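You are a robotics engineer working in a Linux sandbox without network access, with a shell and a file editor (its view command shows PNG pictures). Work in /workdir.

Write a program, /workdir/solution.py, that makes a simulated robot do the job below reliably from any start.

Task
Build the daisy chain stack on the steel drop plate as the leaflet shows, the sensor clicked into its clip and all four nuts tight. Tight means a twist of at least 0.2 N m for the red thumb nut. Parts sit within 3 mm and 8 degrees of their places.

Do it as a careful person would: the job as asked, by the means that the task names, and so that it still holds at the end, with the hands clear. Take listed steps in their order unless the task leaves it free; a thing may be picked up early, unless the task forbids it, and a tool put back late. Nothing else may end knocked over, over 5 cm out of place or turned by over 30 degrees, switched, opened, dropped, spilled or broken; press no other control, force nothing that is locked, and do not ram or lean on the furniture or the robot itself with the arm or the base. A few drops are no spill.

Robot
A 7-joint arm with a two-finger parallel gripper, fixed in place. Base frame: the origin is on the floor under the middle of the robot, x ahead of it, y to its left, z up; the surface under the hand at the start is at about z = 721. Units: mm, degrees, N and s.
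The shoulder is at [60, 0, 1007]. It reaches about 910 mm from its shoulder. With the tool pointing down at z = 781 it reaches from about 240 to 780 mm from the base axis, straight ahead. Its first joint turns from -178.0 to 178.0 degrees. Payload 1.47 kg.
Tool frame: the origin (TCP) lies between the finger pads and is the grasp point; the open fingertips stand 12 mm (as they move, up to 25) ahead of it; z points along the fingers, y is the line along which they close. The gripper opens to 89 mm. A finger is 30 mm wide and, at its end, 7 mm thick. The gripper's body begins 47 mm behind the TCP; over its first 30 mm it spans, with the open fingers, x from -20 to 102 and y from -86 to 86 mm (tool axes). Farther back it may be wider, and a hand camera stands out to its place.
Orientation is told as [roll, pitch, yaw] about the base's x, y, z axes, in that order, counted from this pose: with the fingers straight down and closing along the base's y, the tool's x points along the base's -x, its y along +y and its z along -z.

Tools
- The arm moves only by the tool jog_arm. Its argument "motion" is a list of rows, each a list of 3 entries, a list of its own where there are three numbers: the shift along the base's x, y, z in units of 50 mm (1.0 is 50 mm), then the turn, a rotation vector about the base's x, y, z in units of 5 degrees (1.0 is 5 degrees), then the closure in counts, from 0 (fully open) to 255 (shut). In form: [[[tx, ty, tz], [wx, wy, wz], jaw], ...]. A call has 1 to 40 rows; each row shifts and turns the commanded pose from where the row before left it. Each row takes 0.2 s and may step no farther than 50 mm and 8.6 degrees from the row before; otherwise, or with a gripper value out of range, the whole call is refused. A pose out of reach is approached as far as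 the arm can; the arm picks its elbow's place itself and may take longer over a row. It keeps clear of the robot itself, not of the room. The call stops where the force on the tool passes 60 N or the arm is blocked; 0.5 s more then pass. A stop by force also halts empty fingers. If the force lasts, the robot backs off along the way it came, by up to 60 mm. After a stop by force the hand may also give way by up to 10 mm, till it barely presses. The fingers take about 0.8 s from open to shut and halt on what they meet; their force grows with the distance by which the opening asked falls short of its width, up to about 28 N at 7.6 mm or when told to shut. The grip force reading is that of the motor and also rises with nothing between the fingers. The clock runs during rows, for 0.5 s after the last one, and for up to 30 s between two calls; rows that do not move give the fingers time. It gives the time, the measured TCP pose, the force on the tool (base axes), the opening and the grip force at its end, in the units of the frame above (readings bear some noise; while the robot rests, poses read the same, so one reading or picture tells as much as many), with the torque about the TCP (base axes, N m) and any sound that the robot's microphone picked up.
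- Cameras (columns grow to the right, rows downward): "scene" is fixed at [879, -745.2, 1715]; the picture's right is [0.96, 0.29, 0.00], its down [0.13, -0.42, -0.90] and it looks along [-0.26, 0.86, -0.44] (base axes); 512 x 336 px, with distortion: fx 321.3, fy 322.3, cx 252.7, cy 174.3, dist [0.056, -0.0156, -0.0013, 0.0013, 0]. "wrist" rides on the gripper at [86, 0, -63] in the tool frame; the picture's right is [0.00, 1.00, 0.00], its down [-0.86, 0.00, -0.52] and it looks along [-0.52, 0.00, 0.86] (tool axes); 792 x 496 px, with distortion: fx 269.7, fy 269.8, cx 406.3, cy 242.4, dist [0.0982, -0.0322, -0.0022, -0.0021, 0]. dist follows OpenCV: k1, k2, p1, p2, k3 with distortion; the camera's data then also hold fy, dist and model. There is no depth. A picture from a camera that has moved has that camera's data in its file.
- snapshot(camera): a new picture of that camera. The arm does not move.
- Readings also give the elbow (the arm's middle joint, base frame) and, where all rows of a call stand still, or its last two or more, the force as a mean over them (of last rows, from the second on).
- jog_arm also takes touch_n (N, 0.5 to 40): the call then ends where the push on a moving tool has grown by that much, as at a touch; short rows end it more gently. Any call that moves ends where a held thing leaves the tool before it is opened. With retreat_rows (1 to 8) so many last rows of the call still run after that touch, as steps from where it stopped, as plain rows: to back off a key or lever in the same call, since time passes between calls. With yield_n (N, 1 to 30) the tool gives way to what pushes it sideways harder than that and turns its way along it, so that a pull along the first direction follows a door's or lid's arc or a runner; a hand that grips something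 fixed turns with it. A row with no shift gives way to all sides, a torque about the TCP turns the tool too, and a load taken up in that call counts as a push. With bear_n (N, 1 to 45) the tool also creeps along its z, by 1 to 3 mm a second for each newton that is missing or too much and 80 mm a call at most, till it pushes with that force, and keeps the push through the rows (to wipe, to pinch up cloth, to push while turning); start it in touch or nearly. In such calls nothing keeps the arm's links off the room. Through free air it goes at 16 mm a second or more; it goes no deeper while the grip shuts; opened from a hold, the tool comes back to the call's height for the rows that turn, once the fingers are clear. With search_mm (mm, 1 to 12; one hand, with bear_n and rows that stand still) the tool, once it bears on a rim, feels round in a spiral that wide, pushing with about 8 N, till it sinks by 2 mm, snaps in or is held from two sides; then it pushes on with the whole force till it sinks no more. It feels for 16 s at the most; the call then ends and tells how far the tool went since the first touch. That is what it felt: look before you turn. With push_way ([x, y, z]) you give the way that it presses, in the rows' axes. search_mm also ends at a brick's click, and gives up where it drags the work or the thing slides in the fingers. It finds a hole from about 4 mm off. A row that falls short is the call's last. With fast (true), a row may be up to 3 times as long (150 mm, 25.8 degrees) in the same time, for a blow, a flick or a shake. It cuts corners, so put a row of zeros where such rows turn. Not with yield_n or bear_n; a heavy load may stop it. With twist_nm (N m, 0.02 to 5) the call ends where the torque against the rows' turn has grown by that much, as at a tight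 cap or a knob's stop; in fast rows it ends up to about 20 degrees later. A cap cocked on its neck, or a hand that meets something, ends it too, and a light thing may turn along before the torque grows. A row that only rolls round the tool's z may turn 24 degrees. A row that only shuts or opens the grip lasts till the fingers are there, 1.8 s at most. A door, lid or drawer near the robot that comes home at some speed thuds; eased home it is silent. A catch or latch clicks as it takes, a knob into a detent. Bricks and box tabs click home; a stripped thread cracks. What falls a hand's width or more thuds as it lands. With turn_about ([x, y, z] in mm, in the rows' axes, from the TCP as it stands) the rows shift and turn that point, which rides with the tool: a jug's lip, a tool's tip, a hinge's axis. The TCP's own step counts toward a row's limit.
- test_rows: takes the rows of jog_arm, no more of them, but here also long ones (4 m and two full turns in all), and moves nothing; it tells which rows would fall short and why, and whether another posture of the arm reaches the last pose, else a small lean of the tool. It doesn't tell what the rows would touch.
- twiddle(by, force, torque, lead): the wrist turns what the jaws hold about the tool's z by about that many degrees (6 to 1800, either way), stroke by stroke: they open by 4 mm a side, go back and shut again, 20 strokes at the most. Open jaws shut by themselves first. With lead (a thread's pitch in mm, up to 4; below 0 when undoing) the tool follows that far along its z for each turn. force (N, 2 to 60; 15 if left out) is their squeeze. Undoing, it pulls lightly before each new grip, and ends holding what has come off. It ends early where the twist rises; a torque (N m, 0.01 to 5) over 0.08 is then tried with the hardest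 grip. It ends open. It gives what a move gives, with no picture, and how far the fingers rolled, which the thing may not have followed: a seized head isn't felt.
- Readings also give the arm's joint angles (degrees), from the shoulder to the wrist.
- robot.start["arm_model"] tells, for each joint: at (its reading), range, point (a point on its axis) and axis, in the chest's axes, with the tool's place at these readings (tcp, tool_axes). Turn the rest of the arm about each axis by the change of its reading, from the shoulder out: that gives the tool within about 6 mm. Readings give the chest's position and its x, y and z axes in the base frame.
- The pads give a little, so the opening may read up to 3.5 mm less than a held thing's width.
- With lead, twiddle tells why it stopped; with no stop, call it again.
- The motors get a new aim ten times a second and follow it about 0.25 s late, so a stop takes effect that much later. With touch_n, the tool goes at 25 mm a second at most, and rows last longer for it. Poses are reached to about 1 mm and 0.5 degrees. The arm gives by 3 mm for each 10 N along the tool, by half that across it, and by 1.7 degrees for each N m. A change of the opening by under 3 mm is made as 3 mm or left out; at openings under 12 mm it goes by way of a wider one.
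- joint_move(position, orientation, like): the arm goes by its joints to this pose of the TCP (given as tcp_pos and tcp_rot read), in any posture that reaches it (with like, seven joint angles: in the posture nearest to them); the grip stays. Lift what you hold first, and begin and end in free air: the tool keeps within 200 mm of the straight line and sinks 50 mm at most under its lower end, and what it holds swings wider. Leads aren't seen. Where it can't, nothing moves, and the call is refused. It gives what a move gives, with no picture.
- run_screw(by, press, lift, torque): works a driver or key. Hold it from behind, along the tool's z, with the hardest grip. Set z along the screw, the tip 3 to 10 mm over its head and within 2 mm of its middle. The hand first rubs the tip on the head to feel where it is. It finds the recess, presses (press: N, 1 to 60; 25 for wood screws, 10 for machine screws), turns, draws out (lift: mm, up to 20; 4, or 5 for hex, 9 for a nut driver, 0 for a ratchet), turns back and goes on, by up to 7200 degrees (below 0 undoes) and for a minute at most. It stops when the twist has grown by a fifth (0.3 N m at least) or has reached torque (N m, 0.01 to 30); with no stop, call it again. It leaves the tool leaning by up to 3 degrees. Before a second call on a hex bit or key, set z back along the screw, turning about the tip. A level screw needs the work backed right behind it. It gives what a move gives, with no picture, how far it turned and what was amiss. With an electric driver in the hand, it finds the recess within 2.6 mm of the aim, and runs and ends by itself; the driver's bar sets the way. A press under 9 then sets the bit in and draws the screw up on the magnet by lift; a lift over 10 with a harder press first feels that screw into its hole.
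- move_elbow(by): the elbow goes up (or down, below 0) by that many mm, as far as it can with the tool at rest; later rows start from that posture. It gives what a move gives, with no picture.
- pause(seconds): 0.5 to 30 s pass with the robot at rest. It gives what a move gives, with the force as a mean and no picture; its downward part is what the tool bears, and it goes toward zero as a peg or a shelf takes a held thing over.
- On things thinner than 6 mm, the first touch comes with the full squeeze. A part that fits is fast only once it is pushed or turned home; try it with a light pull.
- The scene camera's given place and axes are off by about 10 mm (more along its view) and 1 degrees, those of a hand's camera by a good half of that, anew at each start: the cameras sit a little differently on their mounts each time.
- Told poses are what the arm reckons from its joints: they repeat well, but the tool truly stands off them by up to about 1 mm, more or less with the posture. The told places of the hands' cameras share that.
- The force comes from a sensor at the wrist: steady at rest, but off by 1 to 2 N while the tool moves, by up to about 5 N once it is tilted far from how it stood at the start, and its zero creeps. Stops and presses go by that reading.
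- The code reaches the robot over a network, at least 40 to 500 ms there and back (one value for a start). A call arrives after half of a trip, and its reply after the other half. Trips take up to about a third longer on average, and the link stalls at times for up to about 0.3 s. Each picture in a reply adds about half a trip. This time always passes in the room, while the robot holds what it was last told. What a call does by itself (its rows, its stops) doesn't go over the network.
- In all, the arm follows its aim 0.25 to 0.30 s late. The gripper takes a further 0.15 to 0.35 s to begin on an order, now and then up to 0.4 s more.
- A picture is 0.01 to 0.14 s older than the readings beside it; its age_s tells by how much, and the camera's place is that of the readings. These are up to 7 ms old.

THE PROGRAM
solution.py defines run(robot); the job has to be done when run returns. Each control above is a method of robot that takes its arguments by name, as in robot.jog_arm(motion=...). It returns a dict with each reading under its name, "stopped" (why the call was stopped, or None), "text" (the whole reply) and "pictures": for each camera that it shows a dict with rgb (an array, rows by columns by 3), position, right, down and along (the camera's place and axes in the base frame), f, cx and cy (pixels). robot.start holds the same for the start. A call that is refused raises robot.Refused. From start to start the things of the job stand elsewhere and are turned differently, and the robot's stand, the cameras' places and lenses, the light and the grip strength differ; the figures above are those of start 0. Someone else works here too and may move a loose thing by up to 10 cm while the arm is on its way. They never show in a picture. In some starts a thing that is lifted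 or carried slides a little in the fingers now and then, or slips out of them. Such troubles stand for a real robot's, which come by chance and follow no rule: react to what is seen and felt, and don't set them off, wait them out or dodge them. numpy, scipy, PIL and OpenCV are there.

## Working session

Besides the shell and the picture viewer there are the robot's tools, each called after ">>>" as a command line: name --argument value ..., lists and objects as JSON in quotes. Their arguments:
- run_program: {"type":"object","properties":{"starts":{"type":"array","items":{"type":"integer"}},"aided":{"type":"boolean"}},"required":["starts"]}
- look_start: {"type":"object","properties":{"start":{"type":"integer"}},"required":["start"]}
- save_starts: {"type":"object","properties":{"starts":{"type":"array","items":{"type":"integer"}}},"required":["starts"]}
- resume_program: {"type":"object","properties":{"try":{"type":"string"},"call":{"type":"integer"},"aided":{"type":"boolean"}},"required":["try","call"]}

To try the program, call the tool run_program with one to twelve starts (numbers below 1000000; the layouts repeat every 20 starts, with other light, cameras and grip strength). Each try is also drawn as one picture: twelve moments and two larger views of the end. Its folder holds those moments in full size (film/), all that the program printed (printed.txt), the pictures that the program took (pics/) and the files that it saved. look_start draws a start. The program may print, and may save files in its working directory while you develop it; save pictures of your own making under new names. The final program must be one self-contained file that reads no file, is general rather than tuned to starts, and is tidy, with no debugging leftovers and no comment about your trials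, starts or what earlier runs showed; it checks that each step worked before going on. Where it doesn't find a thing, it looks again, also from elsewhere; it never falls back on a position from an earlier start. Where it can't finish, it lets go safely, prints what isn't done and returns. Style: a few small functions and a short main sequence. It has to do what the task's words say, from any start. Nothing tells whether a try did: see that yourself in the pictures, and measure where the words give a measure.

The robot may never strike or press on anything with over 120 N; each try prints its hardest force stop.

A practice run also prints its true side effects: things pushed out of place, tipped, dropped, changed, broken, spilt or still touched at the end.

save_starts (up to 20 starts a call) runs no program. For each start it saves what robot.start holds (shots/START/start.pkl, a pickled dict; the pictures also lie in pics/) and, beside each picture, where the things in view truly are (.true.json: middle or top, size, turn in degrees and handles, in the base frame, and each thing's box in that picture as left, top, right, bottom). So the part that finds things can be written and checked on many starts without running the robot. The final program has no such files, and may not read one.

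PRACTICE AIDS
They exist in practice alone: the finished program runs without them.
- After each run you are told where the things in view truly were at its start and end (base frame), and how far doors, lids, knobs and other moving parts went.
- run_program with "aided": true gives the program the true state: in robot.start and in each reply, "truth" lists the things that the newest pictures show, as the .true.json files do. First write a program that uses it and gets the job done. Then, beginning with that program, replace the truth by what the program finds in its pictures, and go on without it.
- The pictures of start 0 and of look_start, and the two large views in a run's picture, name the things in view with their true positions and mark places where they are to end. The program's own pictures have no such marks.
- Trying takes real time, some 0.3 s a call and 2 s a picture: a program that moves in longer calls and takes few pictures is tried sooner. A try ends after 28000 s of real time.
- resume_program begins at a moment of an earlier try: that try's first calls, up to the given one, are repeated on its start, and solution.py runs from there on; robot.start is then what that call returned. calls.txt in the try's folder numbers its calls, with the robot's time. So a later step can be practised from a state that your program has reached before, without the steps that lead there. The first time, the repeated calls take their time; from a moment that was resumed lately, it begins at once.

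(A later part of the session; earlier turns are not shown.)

View /tmp/m0.png

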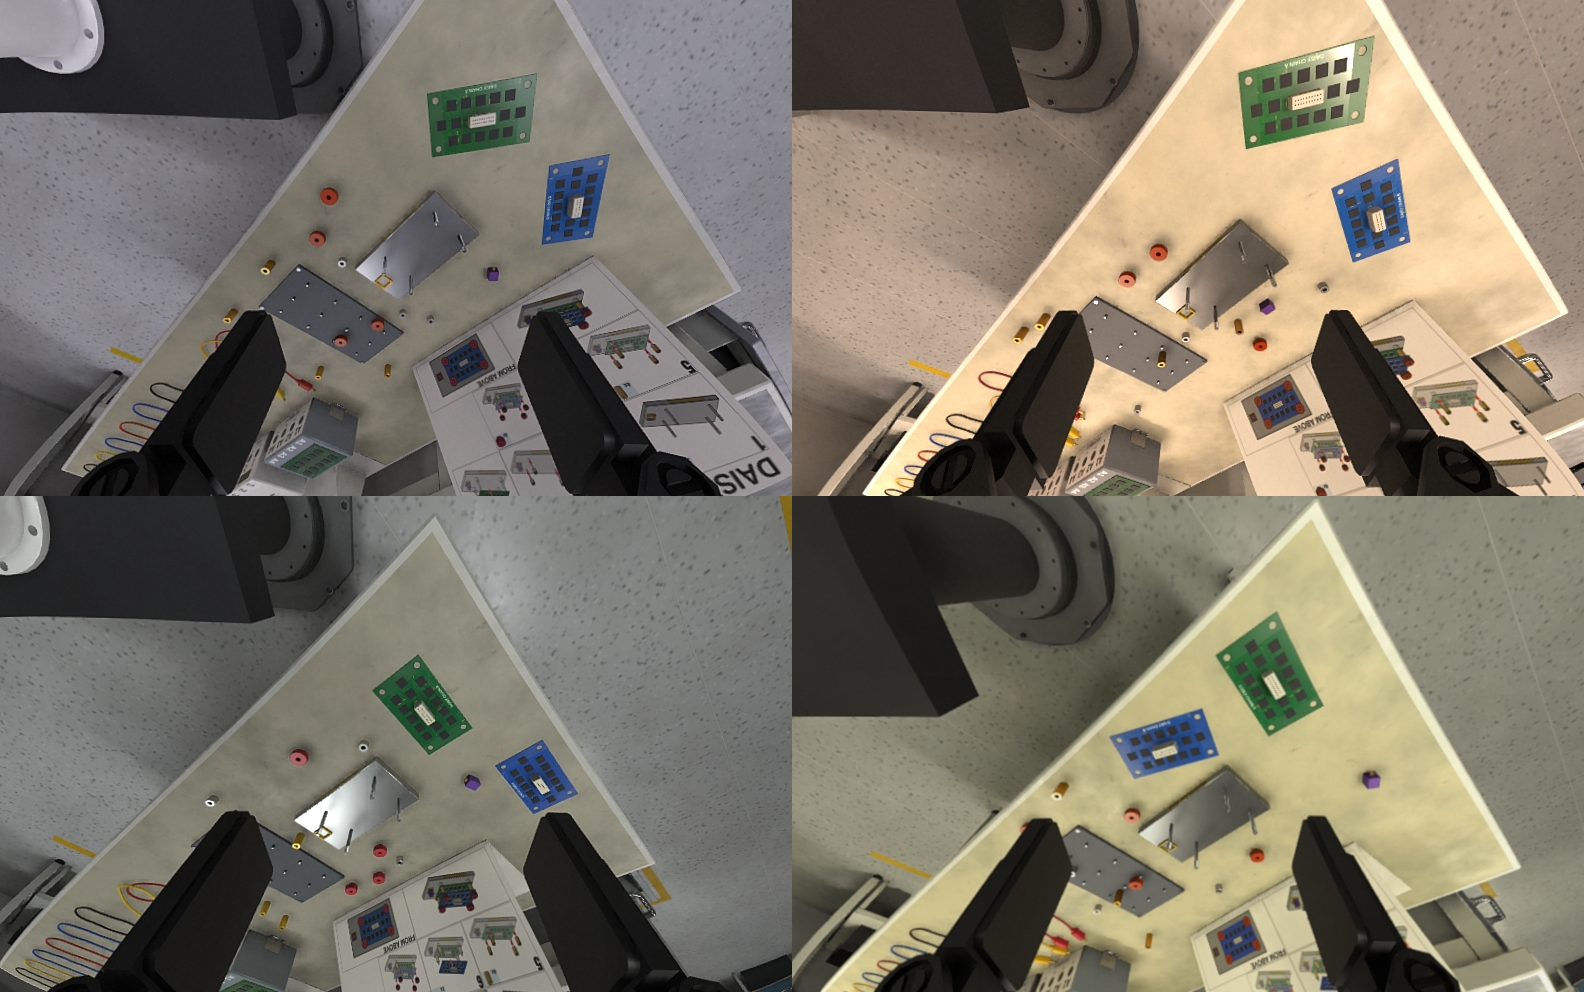

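View /tmp/m1.png

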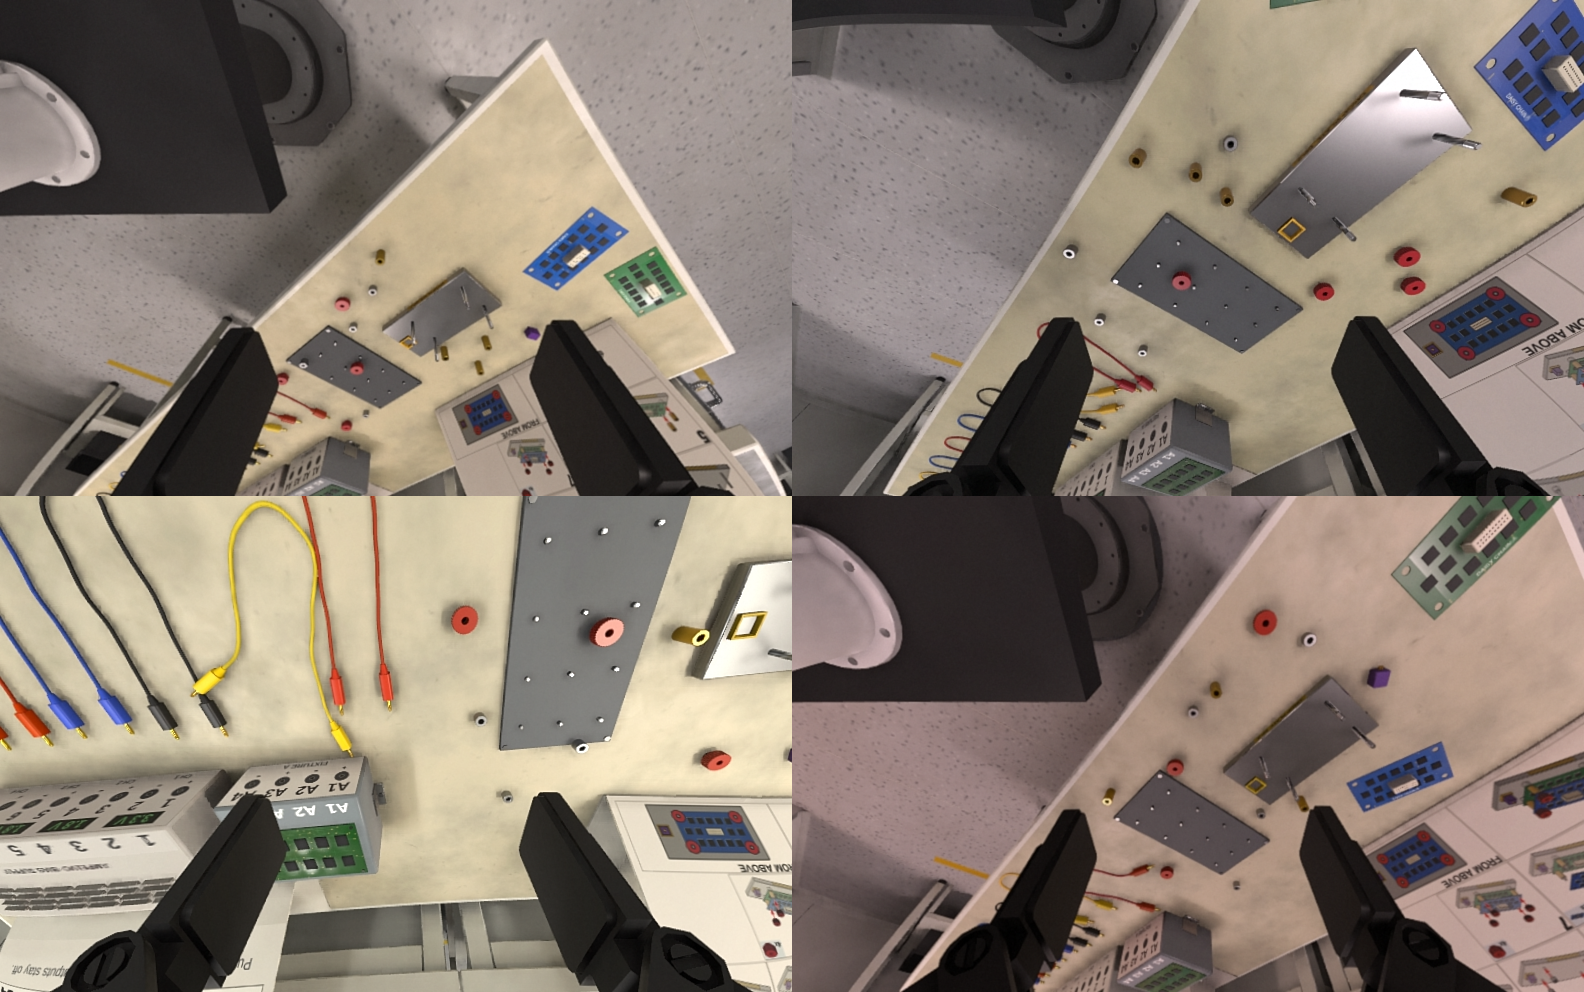

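View /tmp/m2.png

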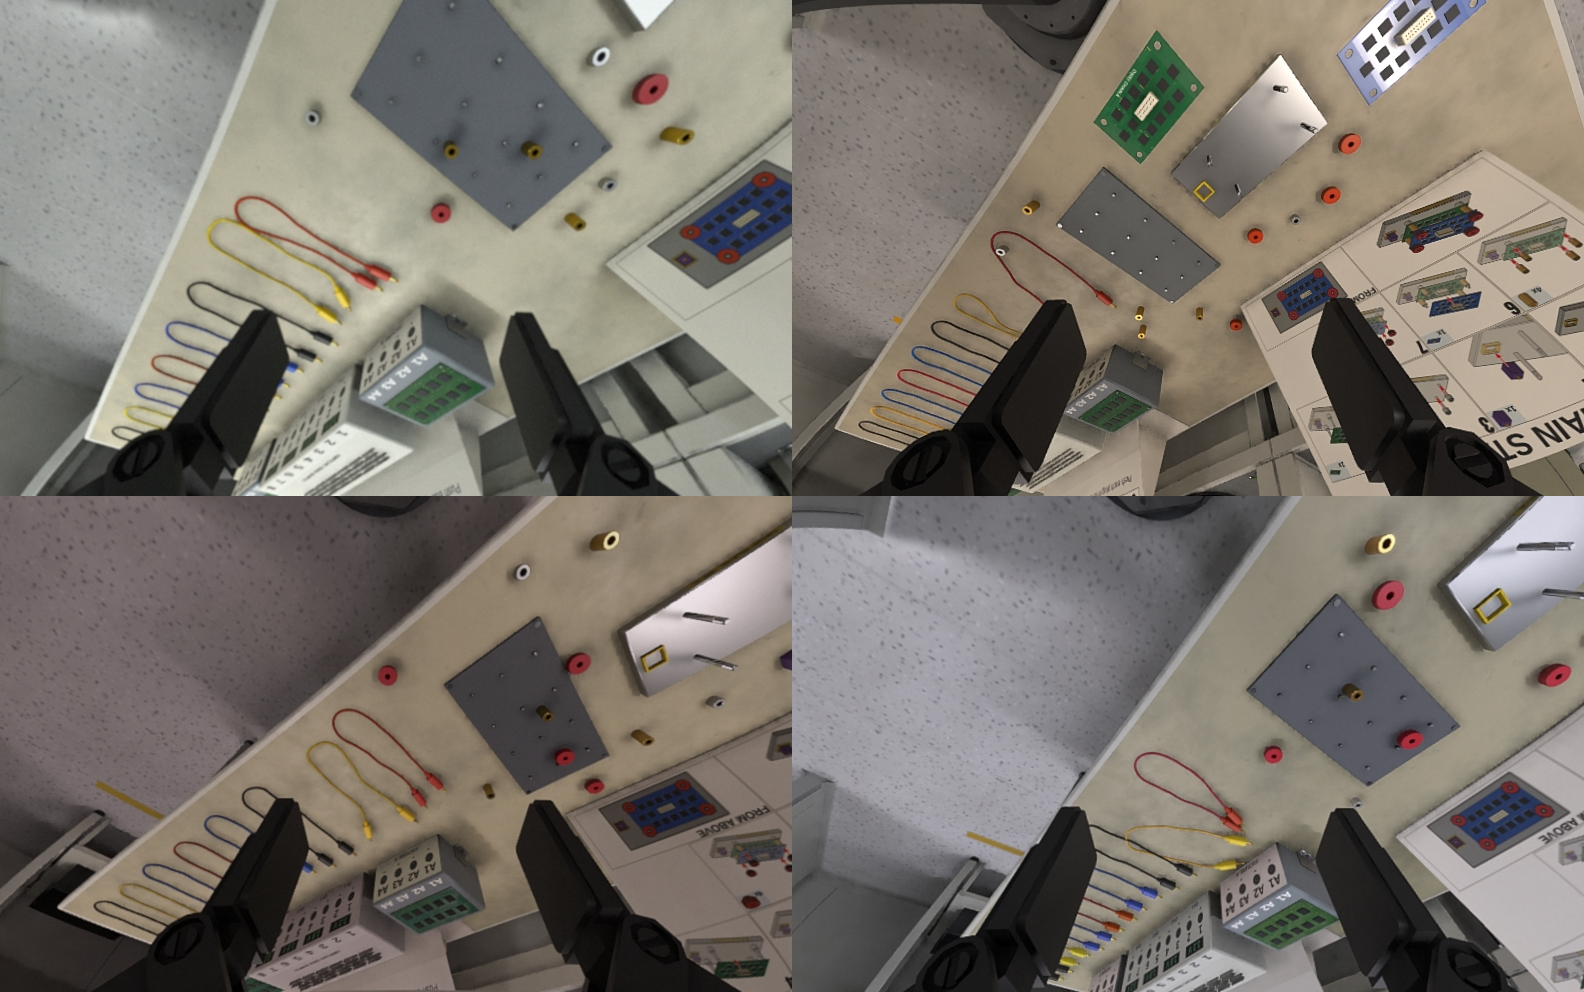

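View /tmp/m3.png

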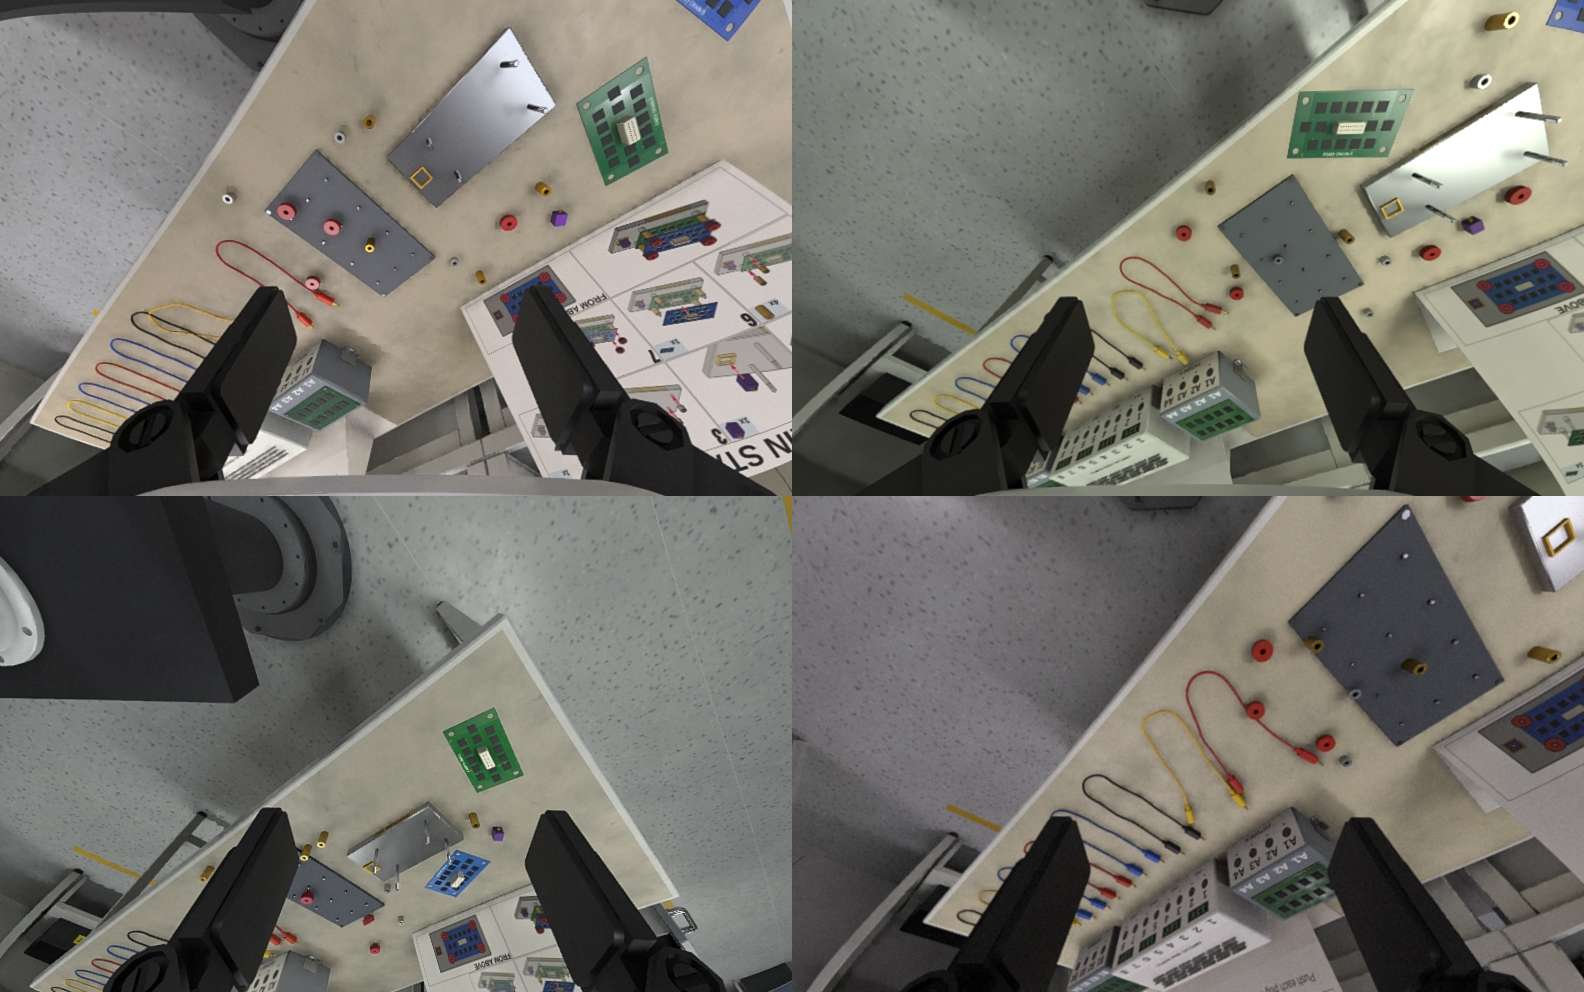

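```bash
cd /workdir; grep -l leaflet shots/*/pics/*.true.json; python3 -c "
import json,glob
for f in glob.glob('shots/*/pics/*.true.json'):
    for t in json.load(open(f))['things']:
        if 'leaflet' in t['name'] or 'lead' in t['name']: print(f,t)
" | cut -c1-500; awk '/^==/{s=$2} {print s, $0}' /tmp/all.txt | grep -E ' 41 |838|819|822'
```

```text
shots/9/pics/000_scene.true.json
shots/9/pics/000_wrist.true.json
shots/8/pics/000_wrist.true.json {'name': 'red test lead', 'centre': [576.0, 91.0, 715.0], 'corners': [[635.0, 155.0, 719.0], [621.0, 176.0, 719.0], [522.0, 39.0, 714.0], [548.0, 20.0, 715.0]], 'top_z': 719.0, 'box': [234, 195, 366, 275]}
shots/8/pics/000_scene.true.json {'name': 'red test lead', 'centre': [576.0, 91.0, 715.0], 'corners': [[635.0, 155.0, 719.0], [621.0, 176.0, 719.0], [522.0, 39.0, 714.0], [548.0, 20.0, 715.0]], 'top_z': 719.0, 'box': [189, 284, 231, 299]}
shots/17/pics/000_wrist.true.json {'name': 'red test lead', 'centre': [540.0, 39.0, 725.0], 'corners': [[635.0, 81.0, 729.0], [563.0, 130.0, 729.0], [482.0, -5.0, 725.0], [509.0, -30.0, 725.0]], 'top_z': 729.0, 'box': [326, 168, 434, 261]}
shots/17/pics/000_wrist.true.json {'name': 'yellow test lead', 'centre': [610.0, 37.0, 726.0], 'corners': [[683.0, 114.0, 729.0], [537.0, 24.0, 727.0], [558.0, -16.0, 728.0], [699.0, 51.0, 729.0]], 'top_z': 729.0, 'box': [340, 206, 424, 290]}
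shots/17/pics/000_scene.true.json {'name': 'red test lead', 'centre': [540.0, 39.0, 725.0], 'corners': [[635.0, 81.0, 729.0], [563.0, 130.0, 729.0], [482.0, -5.0, 725.0], [509.0, -30.0, 725.0]], 'top_z': 729.0, 'box': [204, 308, 251, 339]}
shots/17/pics/000_scene.true.json {'name': 'yellow test lead', 'centre': [610.0, 37.0, 726.0], 'corners': [[683.0, 114.0, 729.0], [537.0, 24.0, 727.0], [558.0, -16.0, 728.0], [699.0, 51.0, 729.0]], 'top_z': 729.0, 'box': [220, 316, 267, 339]}
shots/9/pics/000_wrist.true.json {'name': 'daisy chain stack leaflet', 'centre': [540.0, 697.0, 853.0], 'size': [420.0, 193.0, 265.0], 'yaw': -46.0, 'tilt': 0, 'foot_top_z': [721.0, 986.0], 'box': [448, 155, 869, 514]}
shots/9/pics/000_scene.true.json {'name': 'daisy chain stack leaflet', 'centre': [540.0, 697.0, 853.0], 'size': [420.0, 193.0, 265.0], 'yaw': -46.0, 'tilt': 0, 'foot_top_z': [721.0, 986.0], 'box': [241, 155, 304, 223]}
shots/11/pics/000_wrist.true.json {'name': 'red test lead', 'centre': [641.0, 90.0, 716.0], 'corners': [[710.0, 155.0, 720.0], [686.0, 162.0, 720.0], [582.0, 43.0, 715.0], [612.0, 22.0, 715.0]], 'top_z': 720.0, 'box': [341, 256, 434, 323]}
shots/11/pics/000_scene.true.json {'name': 'red test lead', 'centre': [641.0, 90.0, 716.0], 'corners': [[710.0, 155.0, 720.0], [686.0, 162.0, 720.0], [582.0, 43.0, 715.0], [612.0, 22.0, 715.0]], 'top_z': 720.0, 'box': [332, 103, 373, 127]}
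shots/13/pics/000_wrist.true.json {'name': 'red test lead', 'centre': [695.0, -31.0, 731.0], 'corners': [[767.0, 31.0, 735.0], [740.0, 43.0, 735.0], [634.0, -75.0, 730.0], [662.0, -97.0, 730.0]], 'top_z': 735.0, 'box': [327, 257, 409, 317]}
shots/13/pics/000_scene.true.json {'name': 'red test lead', 'centre': [695.0, -31.0, 731.0], 'corners': [[767.0, 31.0, 735.0], [740.0, 43.0, 735.0], [634.0, -75.0, 730.0], [662.0, -97.0, 730.0]], 'top_z': 735.0, 'box': [295, 272, 318, 293]}
shots/10/pics/000_wrist.true.json {'name': 'red test lead', 'centre': [597.0, 32.0, 714.0], 'corners': [[679.0, 85.0, 718.0], [644.0, 106.0, 718.0], [535.0, -10.0, 714.0], [562.0, -33.0, 714.0]], 'top_z': 718.0, 'box': [332, 212, 426, 294]}
shots/10/pics/000_scene.true.json {'name': 'red test lead', 'centre': [597.0, 32.0, 714.0], 'corners': [[679.0, 85.0, 718.0], [644.0, 106.0, 718.0], [535.0, -10.0, 714.0], [562.0, -33.0, 714.0]], 'top_z': 718.0, 'box': [187, 149, 223, 170]}
shots/15/pics/000_wrist.true.json {'name': 'red test lead', 'centre': [541.0, 156.0, 731.0], 'corners': [[586.0, 259.0, 735.0], [472.0, 133.0, 731.0], [495.0, 101.0, 731.0], [635.0, 163.0, 735.0]], 'top_z': 735.0, 'box': [394, 174, 504, 279]}
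shots/15/pics/000_wrist.true.json {'name': 'yellow test lead', 'centre': [601.0, 90.0, 731.0], 'corners': [[667.0, 168.0, 735.0], [527.0, 75.0, 731.0], [546.0, 37.0, 731.0], [701.0, 96.0, 735.0]], 'top_z': 735.0, 'box': [349, 214, 439, 309]}
shots/15/pics/000_scene.true.json {'name': 'red test lead', 'centre': [541.0, 156.0, 731.0], 'corners': [[586.0, 259.0, 735.0], [472.0, 133.0, 731.0], [495.0, 101.0, 731.0], [635.0, 163.0, 735.0]], 'top_z': 735.0, 'box': [259, 254, 290, 267]}
shots/15/pics/000_scene.true.json {'name': 'yellow test lead', 'centre': [601.0, 90.0, 731.0], 'corners': [[667.0, 168.0, 735.0], [527.0, 75.0, 731.0], [546.0, 37.0, 731.0], [701.0, 96.0, 735.0]], 'top_z': 735.0, 'box': [268, 262, 299, 274]}
4     green daisy chain board [313.0, 782.0, 732.0] [132.0, 77.0, 17.0] 44.0 0 [724.0, 740.0] 822
14     red thumb nut [688.0, 343.0, 722.0] [25.0, 25.0, 15.0] -34.0 41 [706.0, 739.0] 716
14     red thumb nut [820.0, 353.0, 720.0] [25.0, 25.0, 15.0] 179.0 0 [712.0, 727.0] 838
18     blue daisy chain board [265.0, 793.0, 726.0] [132.0, 77.0, 17.0] 134.0 0 [718.0, 735.0] 819
```

```bash
mkdir -p /workdir/dev && cd /workdir && cat > dev/base.py <<'E'
import numpy as np, cv2, pickle, time
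from scipy.spatial.transform import Rotation as Rot
R0 = np.diag([-1.0, 1.0, -1.0])
def rpy(r, p, y): return Rot.from_euler('xyz', [r, p, y], degrees=True).as_matrix() @ R0
class Arm:
    def __init__(s, robot):
        s.robot = robot; s.jaw = 0; s.take(robot.start); s.cp = s.p.copy(); s.cR = s.R.copy(); s.n = 0
    def take(s, r):
        s.r = r; s.p = np.array(r['tcp_pos'], float); s.R = rpy(*r['tcp_rot']); return r
    def rows(s, p, R, step=40., turn=7., jaw=None):
        d = np.array(p, float) - s.p; w = Rot.from_matrix(R @ s.R.T).as_rotvec(degrees=True)
        n = int(max(1, np.ceil(np.linalg.norm(d) / step), np.ceil(np.linalg.norm(w) / turn)))
        if jaw is not None: s.jaw = jaw
        return [[(d / n / 50).tolist(), (w / n / 5).tolist(), s.jaw]] * n
    def go(s, p, R=None, step=40., jaw=None, **k):
        rows = s.rows(p, s.R if R is None else R, step, jaw=jaw)
        for i in range(0, len(rows), 40):
            r = s.take(s.robot.jog_arm(motion=rows[i:i+40], **k))
        return r
    def grip(s, jaw):
        s.jaw = jaw
        return s.take(s.robot.jog_arm(motion=[[[0,0,0],[0,0,0],jaw]]))
    def snap(s, name=None):
        r = s.robot.snapshot(camera='wrist')
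        return r
E
cat dev/base.py > solution.py; cat >> solution.py <<'E'
def run(robot):
    a = Arm(robot)
    T = robot.start['truth']
    pl = [t for t in T if 'drop plate' in t['name']][0]
    c = np.array(pl['centre']); z0 = pl['foot_top_z'][0]
    f = np.array([1, 1, 0]) / 2**.5; l = np.array([-1, 1, 0]) / 2**.5
    def view(target, dist, pitch, yaw, off=0):
        R = rpy(0, -pitch, yaw)
        along = R @ np.array([-0.52, 0, 0.86]); down = R @ np.array([-0.86, 0, -0.52])
        cam = target - along * dist + down * off
        r = a.go(cam - R @ np.array([86, 0, -63.]), R)
        print(r['text'], list(r.keys()), list(r['pictures'].keys()))
        r = a.snap(); print(r['text'], list(r.keys())); 
        return r
    L = np.array([c[0], c[1], 853]) + f * 325
    r = view(L, 330, 23, 45, 100)
    for t in r['truth']: print(t)
    lf = [t for t in r['truth'] if 'leaflet' in t['name']]
    if lf: L = np.array(lf[0]['centre'])
    up = f * 0.59 + np.array([0, 0, 0.81])
    for v in (70, -40):
        for u in (-130, 0, 130):
            view(L + up * v + l * u * (1 if v > 0 else -1), 170, 23, 45, 50)
    view(c, 300, 0, 45, 50)
    view(c, 170, 0, 45, 40)
    view(c, 170, 0, -45, 40)
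E
```

```text
(no output)
```

>>> run_program --starts '[0]' --aided true

```text
start 0: the program ran to its end; ended at 23 s after 20 calls; force stops 0; side effects: none; picture: runs/002_start0/film.png
truly, at the start (base frame, mm): long brass spacer middle [501.0, 48.0, 733.0], turned -11.0 degrees; short silver spacer middle [384.0, 263.0, 727.0], turned -134.0 degrees; long brass spacer middle [672.0, 185.0, 733.0], turned 96.0 degrees; short silver spacer middle [521.0, 422.0, 727.0], turned 19.0 degrees; long brass spacer middle [669.0, 334.0, 733.0], turned 76.0 degrees; short silver spacer middle [505.0, 367.0, 727.0], turned 122.0 degrees; long brass spacer middle [390.0, 141.0, 733.0], turned -80.0 degrees; green daisy chain board middle [160.0, 468.0, 729.0], turned -82.0 degrees; blue daisy chain board middle [278.0, 623.0, 729.0], turned 11.0 degrees; red thumb nut middle [523.0, 319.0, 735.0], turned 55.0 degrees; red thumb nut middle [264.0, 258.0, 729.0], turned -124.0 degrees; red thumb nut middle [336.0, 230.0, 729.0], turned 4.0 degrees; red thumb nut middle [568.0, 243.0, 735.0], turned -75.0 degrees; purple shock sensor middle [404.0, 525.0, 729.0], turned -177.0 degrees; steel drop plate middle [360.0, 387.0, 751.0], turned -43.0 degrees
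truly, at the end (base frame, mm): short silver spacer middle [575.0, 107.0, 727.0], turned 97.0 degrees; long brass spacer middle [501.0, 48.0, 733.0], turned -11.0 degrees; short silver spacer middle [384.0, 263.0, 727.0], turned -134.0 degrees; long brass spacer middle [672.0, 185.0, 733.0], turned 96.0 degrees; short silver spacer middle [521.0, 422.0, 727.0], turned 19.0 degrees; short silver spacer middle [505.0, 367.0, 727.0], turned 122.0 degrees; long brass spacer middle [390.0, 141.0, 733.0], turned -80.0 degrees; green daisy chain board middle [160.0, 468.0, 729.0], turned -82.0 degrees; red thumb nut middle [523.0, 319.0, 735.0], turned 55.0 degrees; red thumb nut middle [264.0, 258.0, 729.0], turned -124.0 degrees; red thumb nut middle [336.0, 230.0, 729.0], turned 4.0 degrees; red thumb nut middle [568.0, 243.0, 735.0], turned -75.0 degrees; purple shock sensor middle [404.0, 525.0, 729.0], turned -177.0 degrees; steel drop plate middle [360.0, 387.0, 751.0], turned -43.0 degrees; daisy chain stack leaflet middle [585.0, 604.0, 854.0], turned -45.0 degrees; red test lead middle [625.0, 41.0, 723.0]
truly, parts that move: laser marker power switch turns from -7 (shut) to 7 (open) degrees: -7 at the start, -7 to -7 on the way, -7 at the end
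.0, 1148.8]
joints allow a turn about the tool's z of: [360.0, 0.0]
chest position: [-0.0, -0.1, 1007.0]
chest axes: [[1.0, 0.0, 0.0], [0.0, 1.0, 0.0], [0.0, 0.0, 1.0]] ['stopped', 'text', 'time', 'tcp_pos', 'tcp_rot', 'force', 'torque', 'grip_width', 'finger_force', 'joint angles', 'elbow', "joints allow a turn about the tool's z of", 'chest position', 'chest axes', 'truth', 'pictures'] []
taken ['stopped', 'text', 'taken', 'truth', 'pictures']
time: 17.3
tcp_pos: [341.7, 367.5, 971.3]
tcp_rot: [-0.1, -0.5, 44.9]
force: [-0.2, 0.3, 0.0]
torque: [-0.04, -0.02, 0.0]
grip_width: 88.7
finger_force: 0.1
joint angles: [11.9, -2.2, 40.1, 118.2, 1.4, 62.9, -173.4]
elbow: [81.1, 39.1, 1301.2]
joints allow a turn about the tool's z of: [350.0, 0.0]
chest position: [-0.0, -0.1, 1007.0]
chest axes: [[1.0, 0.0, 0.0], [0.0, 1.0, 0.0], [0.0, 0.0, 1.0]] ['stopped', 'text', 'time', 'tcp_pos', 'tcp_rot', 'force', 'torque', 'grip_width', 'finger_force', 'joint angles', 'elbow', "joints allow a turn about the tool's z of", 'chest position', 'chest axes', 'truth', 'pictures'] []
taken ['stopped', 'text', 'taken', 'truth', 'pictures']
time: 19.7
tcp_pos: [382.7, 409.8, 854.7]
tcp_rot: [0.1, 0.1, 44.9]
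force: [0.1, 0.5, 0.2]
torque: [-0.07, 0.02, 0.0]
grip_width: 88.7
finger_force: 0.0
joint angles: [17.3, 21.6, 37.2, 113.6, -16.6, 50.3, -161.6]
elbow: [190.9, 74.0, 1264.1]
joints allow a turn about the tool's z of: [350.0, -40.0]
chest position: [-0.0, -0.1, 1007.0]
chest axes: [[1.0, 0.0, 0.0], [0.0, 1.0, 0.0], [0.0, 0.0, 1.0]] ['stopped', 'text', 'time', 'tcp_pos', 'tcp_rot', 'force', 'torque', 'grip_width', 'finger_force', 'joint angles', 'elbow', "joints allow a turn about the tool's z of", 'chest position', 'chest axes', 'truth', 'pictures'] []
taken ['stopped', 'text', 'taken', 'truth', 'pictures']
time: 23.2
tcp_pos: [382.2, 363.5, 855.3]
tcp_rot: [0.1, 0.3, -44.7]
force: [-0.3, 0.3, 0.5]
torque: [-0.04, -0.04, 0.0]
grip_width: 88.7
finger_force: 0.1
joint angles: [23.5, 12.6, 25.7, 122.5, -7.1, 46.3, -81.8]
elbow: [152.0, 65.0, 1282.9]
joints allow a turn about the tool's z of: [260.0, -130.0]
chest position: [-0.0, -0.1, 1007.0]
chest axes: [[1.0, 0.0, 0.0], [0.0, 1.0, 0.0], [0.0, 0.0, 1.0]] ['stopped', 'text', 'time', 'tcp_pos', 'tcp_rot', 'force', 'torque', 'grip_width', 'finger_force', 'joint angles', 'elbow', "joints allow a turn about the tool's z of", 'chest position', 'chest axes', 'truth', 'pictures'] []
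taken ['stopped', 'text', 'taken', 'truth', 'pictures']
```

```bash
cd /workdir; ls -R runs/002_start0; cat runs/002_start0/calls.txt | cut -c1-200; grep -E 'tcp_pos|joint angles|stopp|short' runs/002_start0/printed.txt | grep -v name | cut -c1-150; cat runs/002_start0/pics/*wrist.json | head -c 800
```

```text
runs/002_start0:
calls.txt
film
film.png
pics
printed.txt
solution.py

runs/002_start0/film:
00_0s.png
01_0s.png
02_5s.png
03_5s.png
04_10s.png
05_10s.png
06_17s.png
07_17s.png
08_23s.png
09_23s.png
10_23s.png
11_23s.png

runs/002_start0/pics:
000_scene.json
000_scene.png
000_wrist.json
000_wrist.png
002_wrist.json
002_wrist.png
005_wrist.json
005_wrist.png
007_wrist.json
007_wrist.png
009_wrist.json
009_wrist.png
011_wrist.json
011_wrist.png
014_wrist.json
014_wrist.png
016_wrist.json
016_wrist.png
019_wrist.json
019_wrist.png
021_wrist.json
021_wrist.png
024_wrist.json
024_wrist.png
1 3.4 s jog_arm
2 3.5 s snapshot
3 5.0 s jog_arm
4 5.1 s snapshot
5 6.8 s jog_arm
6 6.9 s snapshot
7 7.8 s jog_arm
8 7.9 s snapshot
9 9.9 s jog_arm
10 10.0 s snapshot
11 11.5 s jog_arm
12 11.6 s snapshot
13 13.9 s jog_arm
14 14.0 s snapshot
15 17.3 s jog_arm
16 17.4 s snapshot
17 19.7 s jog_arm
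18 19.8 s snapshot
19 23.2 s jog_arm
20 23.3 s snapshot
tcp_pos: [513.4, 542.0, 1105.3]
joint angles: [50.6, 31.2, 0.2, 59.7, -2.5, 66.1, -173.7]
chest axes: [[1.0, 0.0, 0.0], [0.0, 1.0, 0.0], [0.0, 0.0, 1.0]] ['stopped', 'text', 'time', 'tcp_pos', 'tcp_rot', 'force', 'torque', 'grip_width', 'fi
taken ['stopped', 'text', 'taken', 'truth', 'pictures']
tcp_pos: [595.7, 538.1, 1070.3]
joint angles: [41.1, 57.5, 20.8, 21.4, -19.3, 79.5, -176.5]
out of reach, approached as far as the arm can: row 3 (row 3: joint 7 at its end (1 is at the shoulder); short by 14.0 mm and 0.0 degrees)
chest axes: [[1.0, -0.0001, 0.0], [0.0001, 1.0, 0.0], [0.0, 0.0, 1.0]] ['stopped', 'text', 'time', 'tcp_pos', 'tcp_rot', 'force', 'torque', 'grip_widt
taken ['stopped', 'text', 'taken', 'truth', 'pictures']
tcp_pos: [595.7, 539.8, 1069.6]
joint angles: [41.2, 57.3, 20.4, 21.9, -19.2, 79.0, -175.8]
out of reach, approached as far as the arm can: row 1 (row 1: joint 7 at its end (1 is at the shoulder); short by 33.0 mm and 0.0 degrees)
chest axes: [[1.0, 0.0, 0.0], [0.0, 1.0, 0.0], [0.0, 0.0, 1.0]] ['stopped', 'text', 'time', 'tcp_pos', 'tcp_rot', 'force', 'torque', 'grip_width', 'fi
taken ['stopped', 'text', 'taken', 'truth', 'pictures']
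tcp_pos: [593.8, 542.2, 1067.3]
joint angles: [41.5, 57.4, 20.3, 22.1, -19.3, 78.9, -175.6]
out of reach, approached as far as the arm can: row 1 (row 1: joint 7 at its end (1 is at the shoulder); short by 30.0 mm and 0.0 degrees)
chest axes: [[1.0, 0.0, 0.0], [0.0, 1.0, 0.0], [0.0, 0.0, 1.0]] ['stopped', 'text', 'time', 'tcp_pos', 'tcp_rot', 'force', 'torque', 'grip_width', 'fi
taken ['stopped', 'text', 'taken', 'truth', 'pictures']
tcp_pos: [472.2, 675.3, 937.6]
joint angles: [51.6, 59.9, 22.5, 40.4, -28.5, 60.7, -156.0]
chest axes: [[1.0, 0.0001, 0.0], [-0.0001, 1.0, 0.0], [0.0, 0.0, 1.0]] ['stopped', 'text', 'time', 'tcp_pos', 'tcp_rot', 'force', 'torque', 'grip_widt
taken ['stopped', 'text', 'taken', 'truth', 'pictures']
tcp_pos: [563.9, 584.7, 938.0]
joint angles: [36.2, 51.5, 25.4, 56.9, -26.2, 53.0, -164.6]
chest axes: [[1.0, 0.0, 0.0], [0.0, 1.0, -0.0001], [0.0, 0.0001, 1.0]] ['stopped', 'text', 'time', 'tcp_pos', 'tcp_rot', 'force', 'torque', 'grip_widt
taken ['stopped', 'text', 'taken', 'truth', 'pictures']
tcp_pos: [657.0, 491.4, 939.4]
joint angles: [25.1, 52.4, 27.1, 55.7, -23.6, 53.4, -176.2]
chest axes: [[1.0, 0.0, 0.0], [0.0, 1.0, 0.0], [0.0, 0.0, 1.0]] ['stopped', 'text', 'time', 'tcp_pos', 'tcp_rot', 'force', 'torque', 'grip_width', 'fi
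taken ['stopped', 'text', 'taken', 'truth', 'pictures']
tcp_pos: [341.7, 367.5, 971.3]
joint angles: [11.9, -2.2, 40.1, 118.2, 1.4, 62.9, -173.4]
chest axes: [[1.0, 0.0, 0.0], [0.0, 1.0, 0.0], [0.0, 0.0, 1.0]] ['stopped', 'text', 'time', 'tcp_pos', 'tcp_rot', 'force', 'torque', 'grip_width', 'fi
taken ['stopped', 'text', 'taken', 'truth', 'pictures']
tcp_pos: [382.7, 409.8, 854.7]
joint angles: [17.3, 21.6, 37.2, 113.6, -16.6, 50.3, -161.6]
chest axes: [[1.0, 0.0, 0.0], [0.0, 1.0, 0.0], [0.0, 0.0, 1.0]] ['stopped', 'text', 'time', 'tcp_pos', 'tcp_rot', 'force', 'torque', 'grip_width', 'fi
taken ['stopped', 'text', 'taken', 'truth', 'pictures']
tcp_pos: [382.2, 363.5, 855.3]
joint angles: [23.5, 12.6, 25.7, 122.5, -7.1, 46.3, -81.8]
chest axes: [[1.0, 0.0, 0.0], [0.0, 1.0, 0.0], [0.0, 0.0, 1.0]] ['stopped', 'text', 'time', 'tcp_pos', 'tcp_rot', 'force', 'torque', 'grip_width', 'fi
taken ['stopped', 'text', 'taken', 'truth', 'pictures']
{"position": [113.8, 370.4, 1118.3], "right": [-0.0014, 1.0, 0.0007], "down": [0.8561, 0.0009, 0.5167], "along": [0.5167, 0.0013, -0.8561], "f": 269.7, "cx": 406.3, "cy": 242.4, "fy": 269.8, "dist": [0.0982, -0.0322, -0.0022, -0.0021, 0], "model": "radial", "age_s": 0.044}{"position": [440.8, 469.1, 1128.7], "right": [-0.7081, 0.7062, 0.0005], "down": [0.4131, 0.4136, 0.8114], "along": [0.5728, 0.5747, -0.5845], "f": 269.7, "cx": 406.3, "cy": 242.4, "fy": 269.8, "dist": [0.0982, -0.0322, -0.0022, -0.0021, 0], "model": "radial", "age_s": 0.016}{"position": [522.9, 465.6, 1094.9], "right": [-0.709, 0.7053, -0.0013], "down": [0.4135, 0.4173, 0.8093], "along": [0.5713, 0.5731, -0.5875], "f": 269.7, "cx": 406.3, "cy": 242.4, "fy": 269.8, "dist": [0.0982, -0.0322, -0.0022, -0.0021, 0], "model": 
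```

View /workdir/runs/002_start0/film.png

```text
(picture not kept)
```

```bash
cd /workdir; cat > dev/show.py <<'E'
import sys,cv2,numpy as np
# usage: show.py out [-r] [-s scale] [-c x0,y0,x1,y1] [-n cols] files
a=sys.argv[1:];out=a.pop(0);rot=False;sc=1;crop=None;cols=2
while a[0].startswith('-'):
    o=a.pop(0)
    if o=='-r':rot=True
    if o=='-s':sc=float(a.pop(0))
    if o=='-n':cols=int(a.pop(0))
    if o=='-c':crop=[int(v) for v in a.pop(0).split(',')]
ims=[]
for f in a:
    im=cv2.imread(f)
    if crop: im=im[crop[1]:crop[3],crop[0]:crop[2]]
    if rot: im=im[::-1,::-1]
    im=cv2.resize(im,None,fx=sc,fy=sc,interpolation=cv2.INTER_CUBIC if sc>1 else cv2.INTER_AREA)
    cv2.putText(im,f.split('/')[-1][:20],(3,12),0,.45,(0,255,255),1)
    ims.append(im)
cols=min(cols,len(ims))
while len(ims)%cols: ims.append(ims[0]*0)
cv2.imwrite(out,np.vstack([np.hstack(ims[i:i+cols]) for i in range(0,len(ims),cols)]))
E
P=runs/002_start0/pics; python3 dev/show.py /tmp/a.png -r -s 2 $P/002_wrist.png;  python3 dev/show.py /tmp/b.png -r -s 2 $P/005_wrist.png; python3 dev/show.py /tmp/c.png -r $P/011_wrist.png $P/014_wrist.png $P/016_wrist.png $P/019_wrist.png
```

```text
(no output)
```

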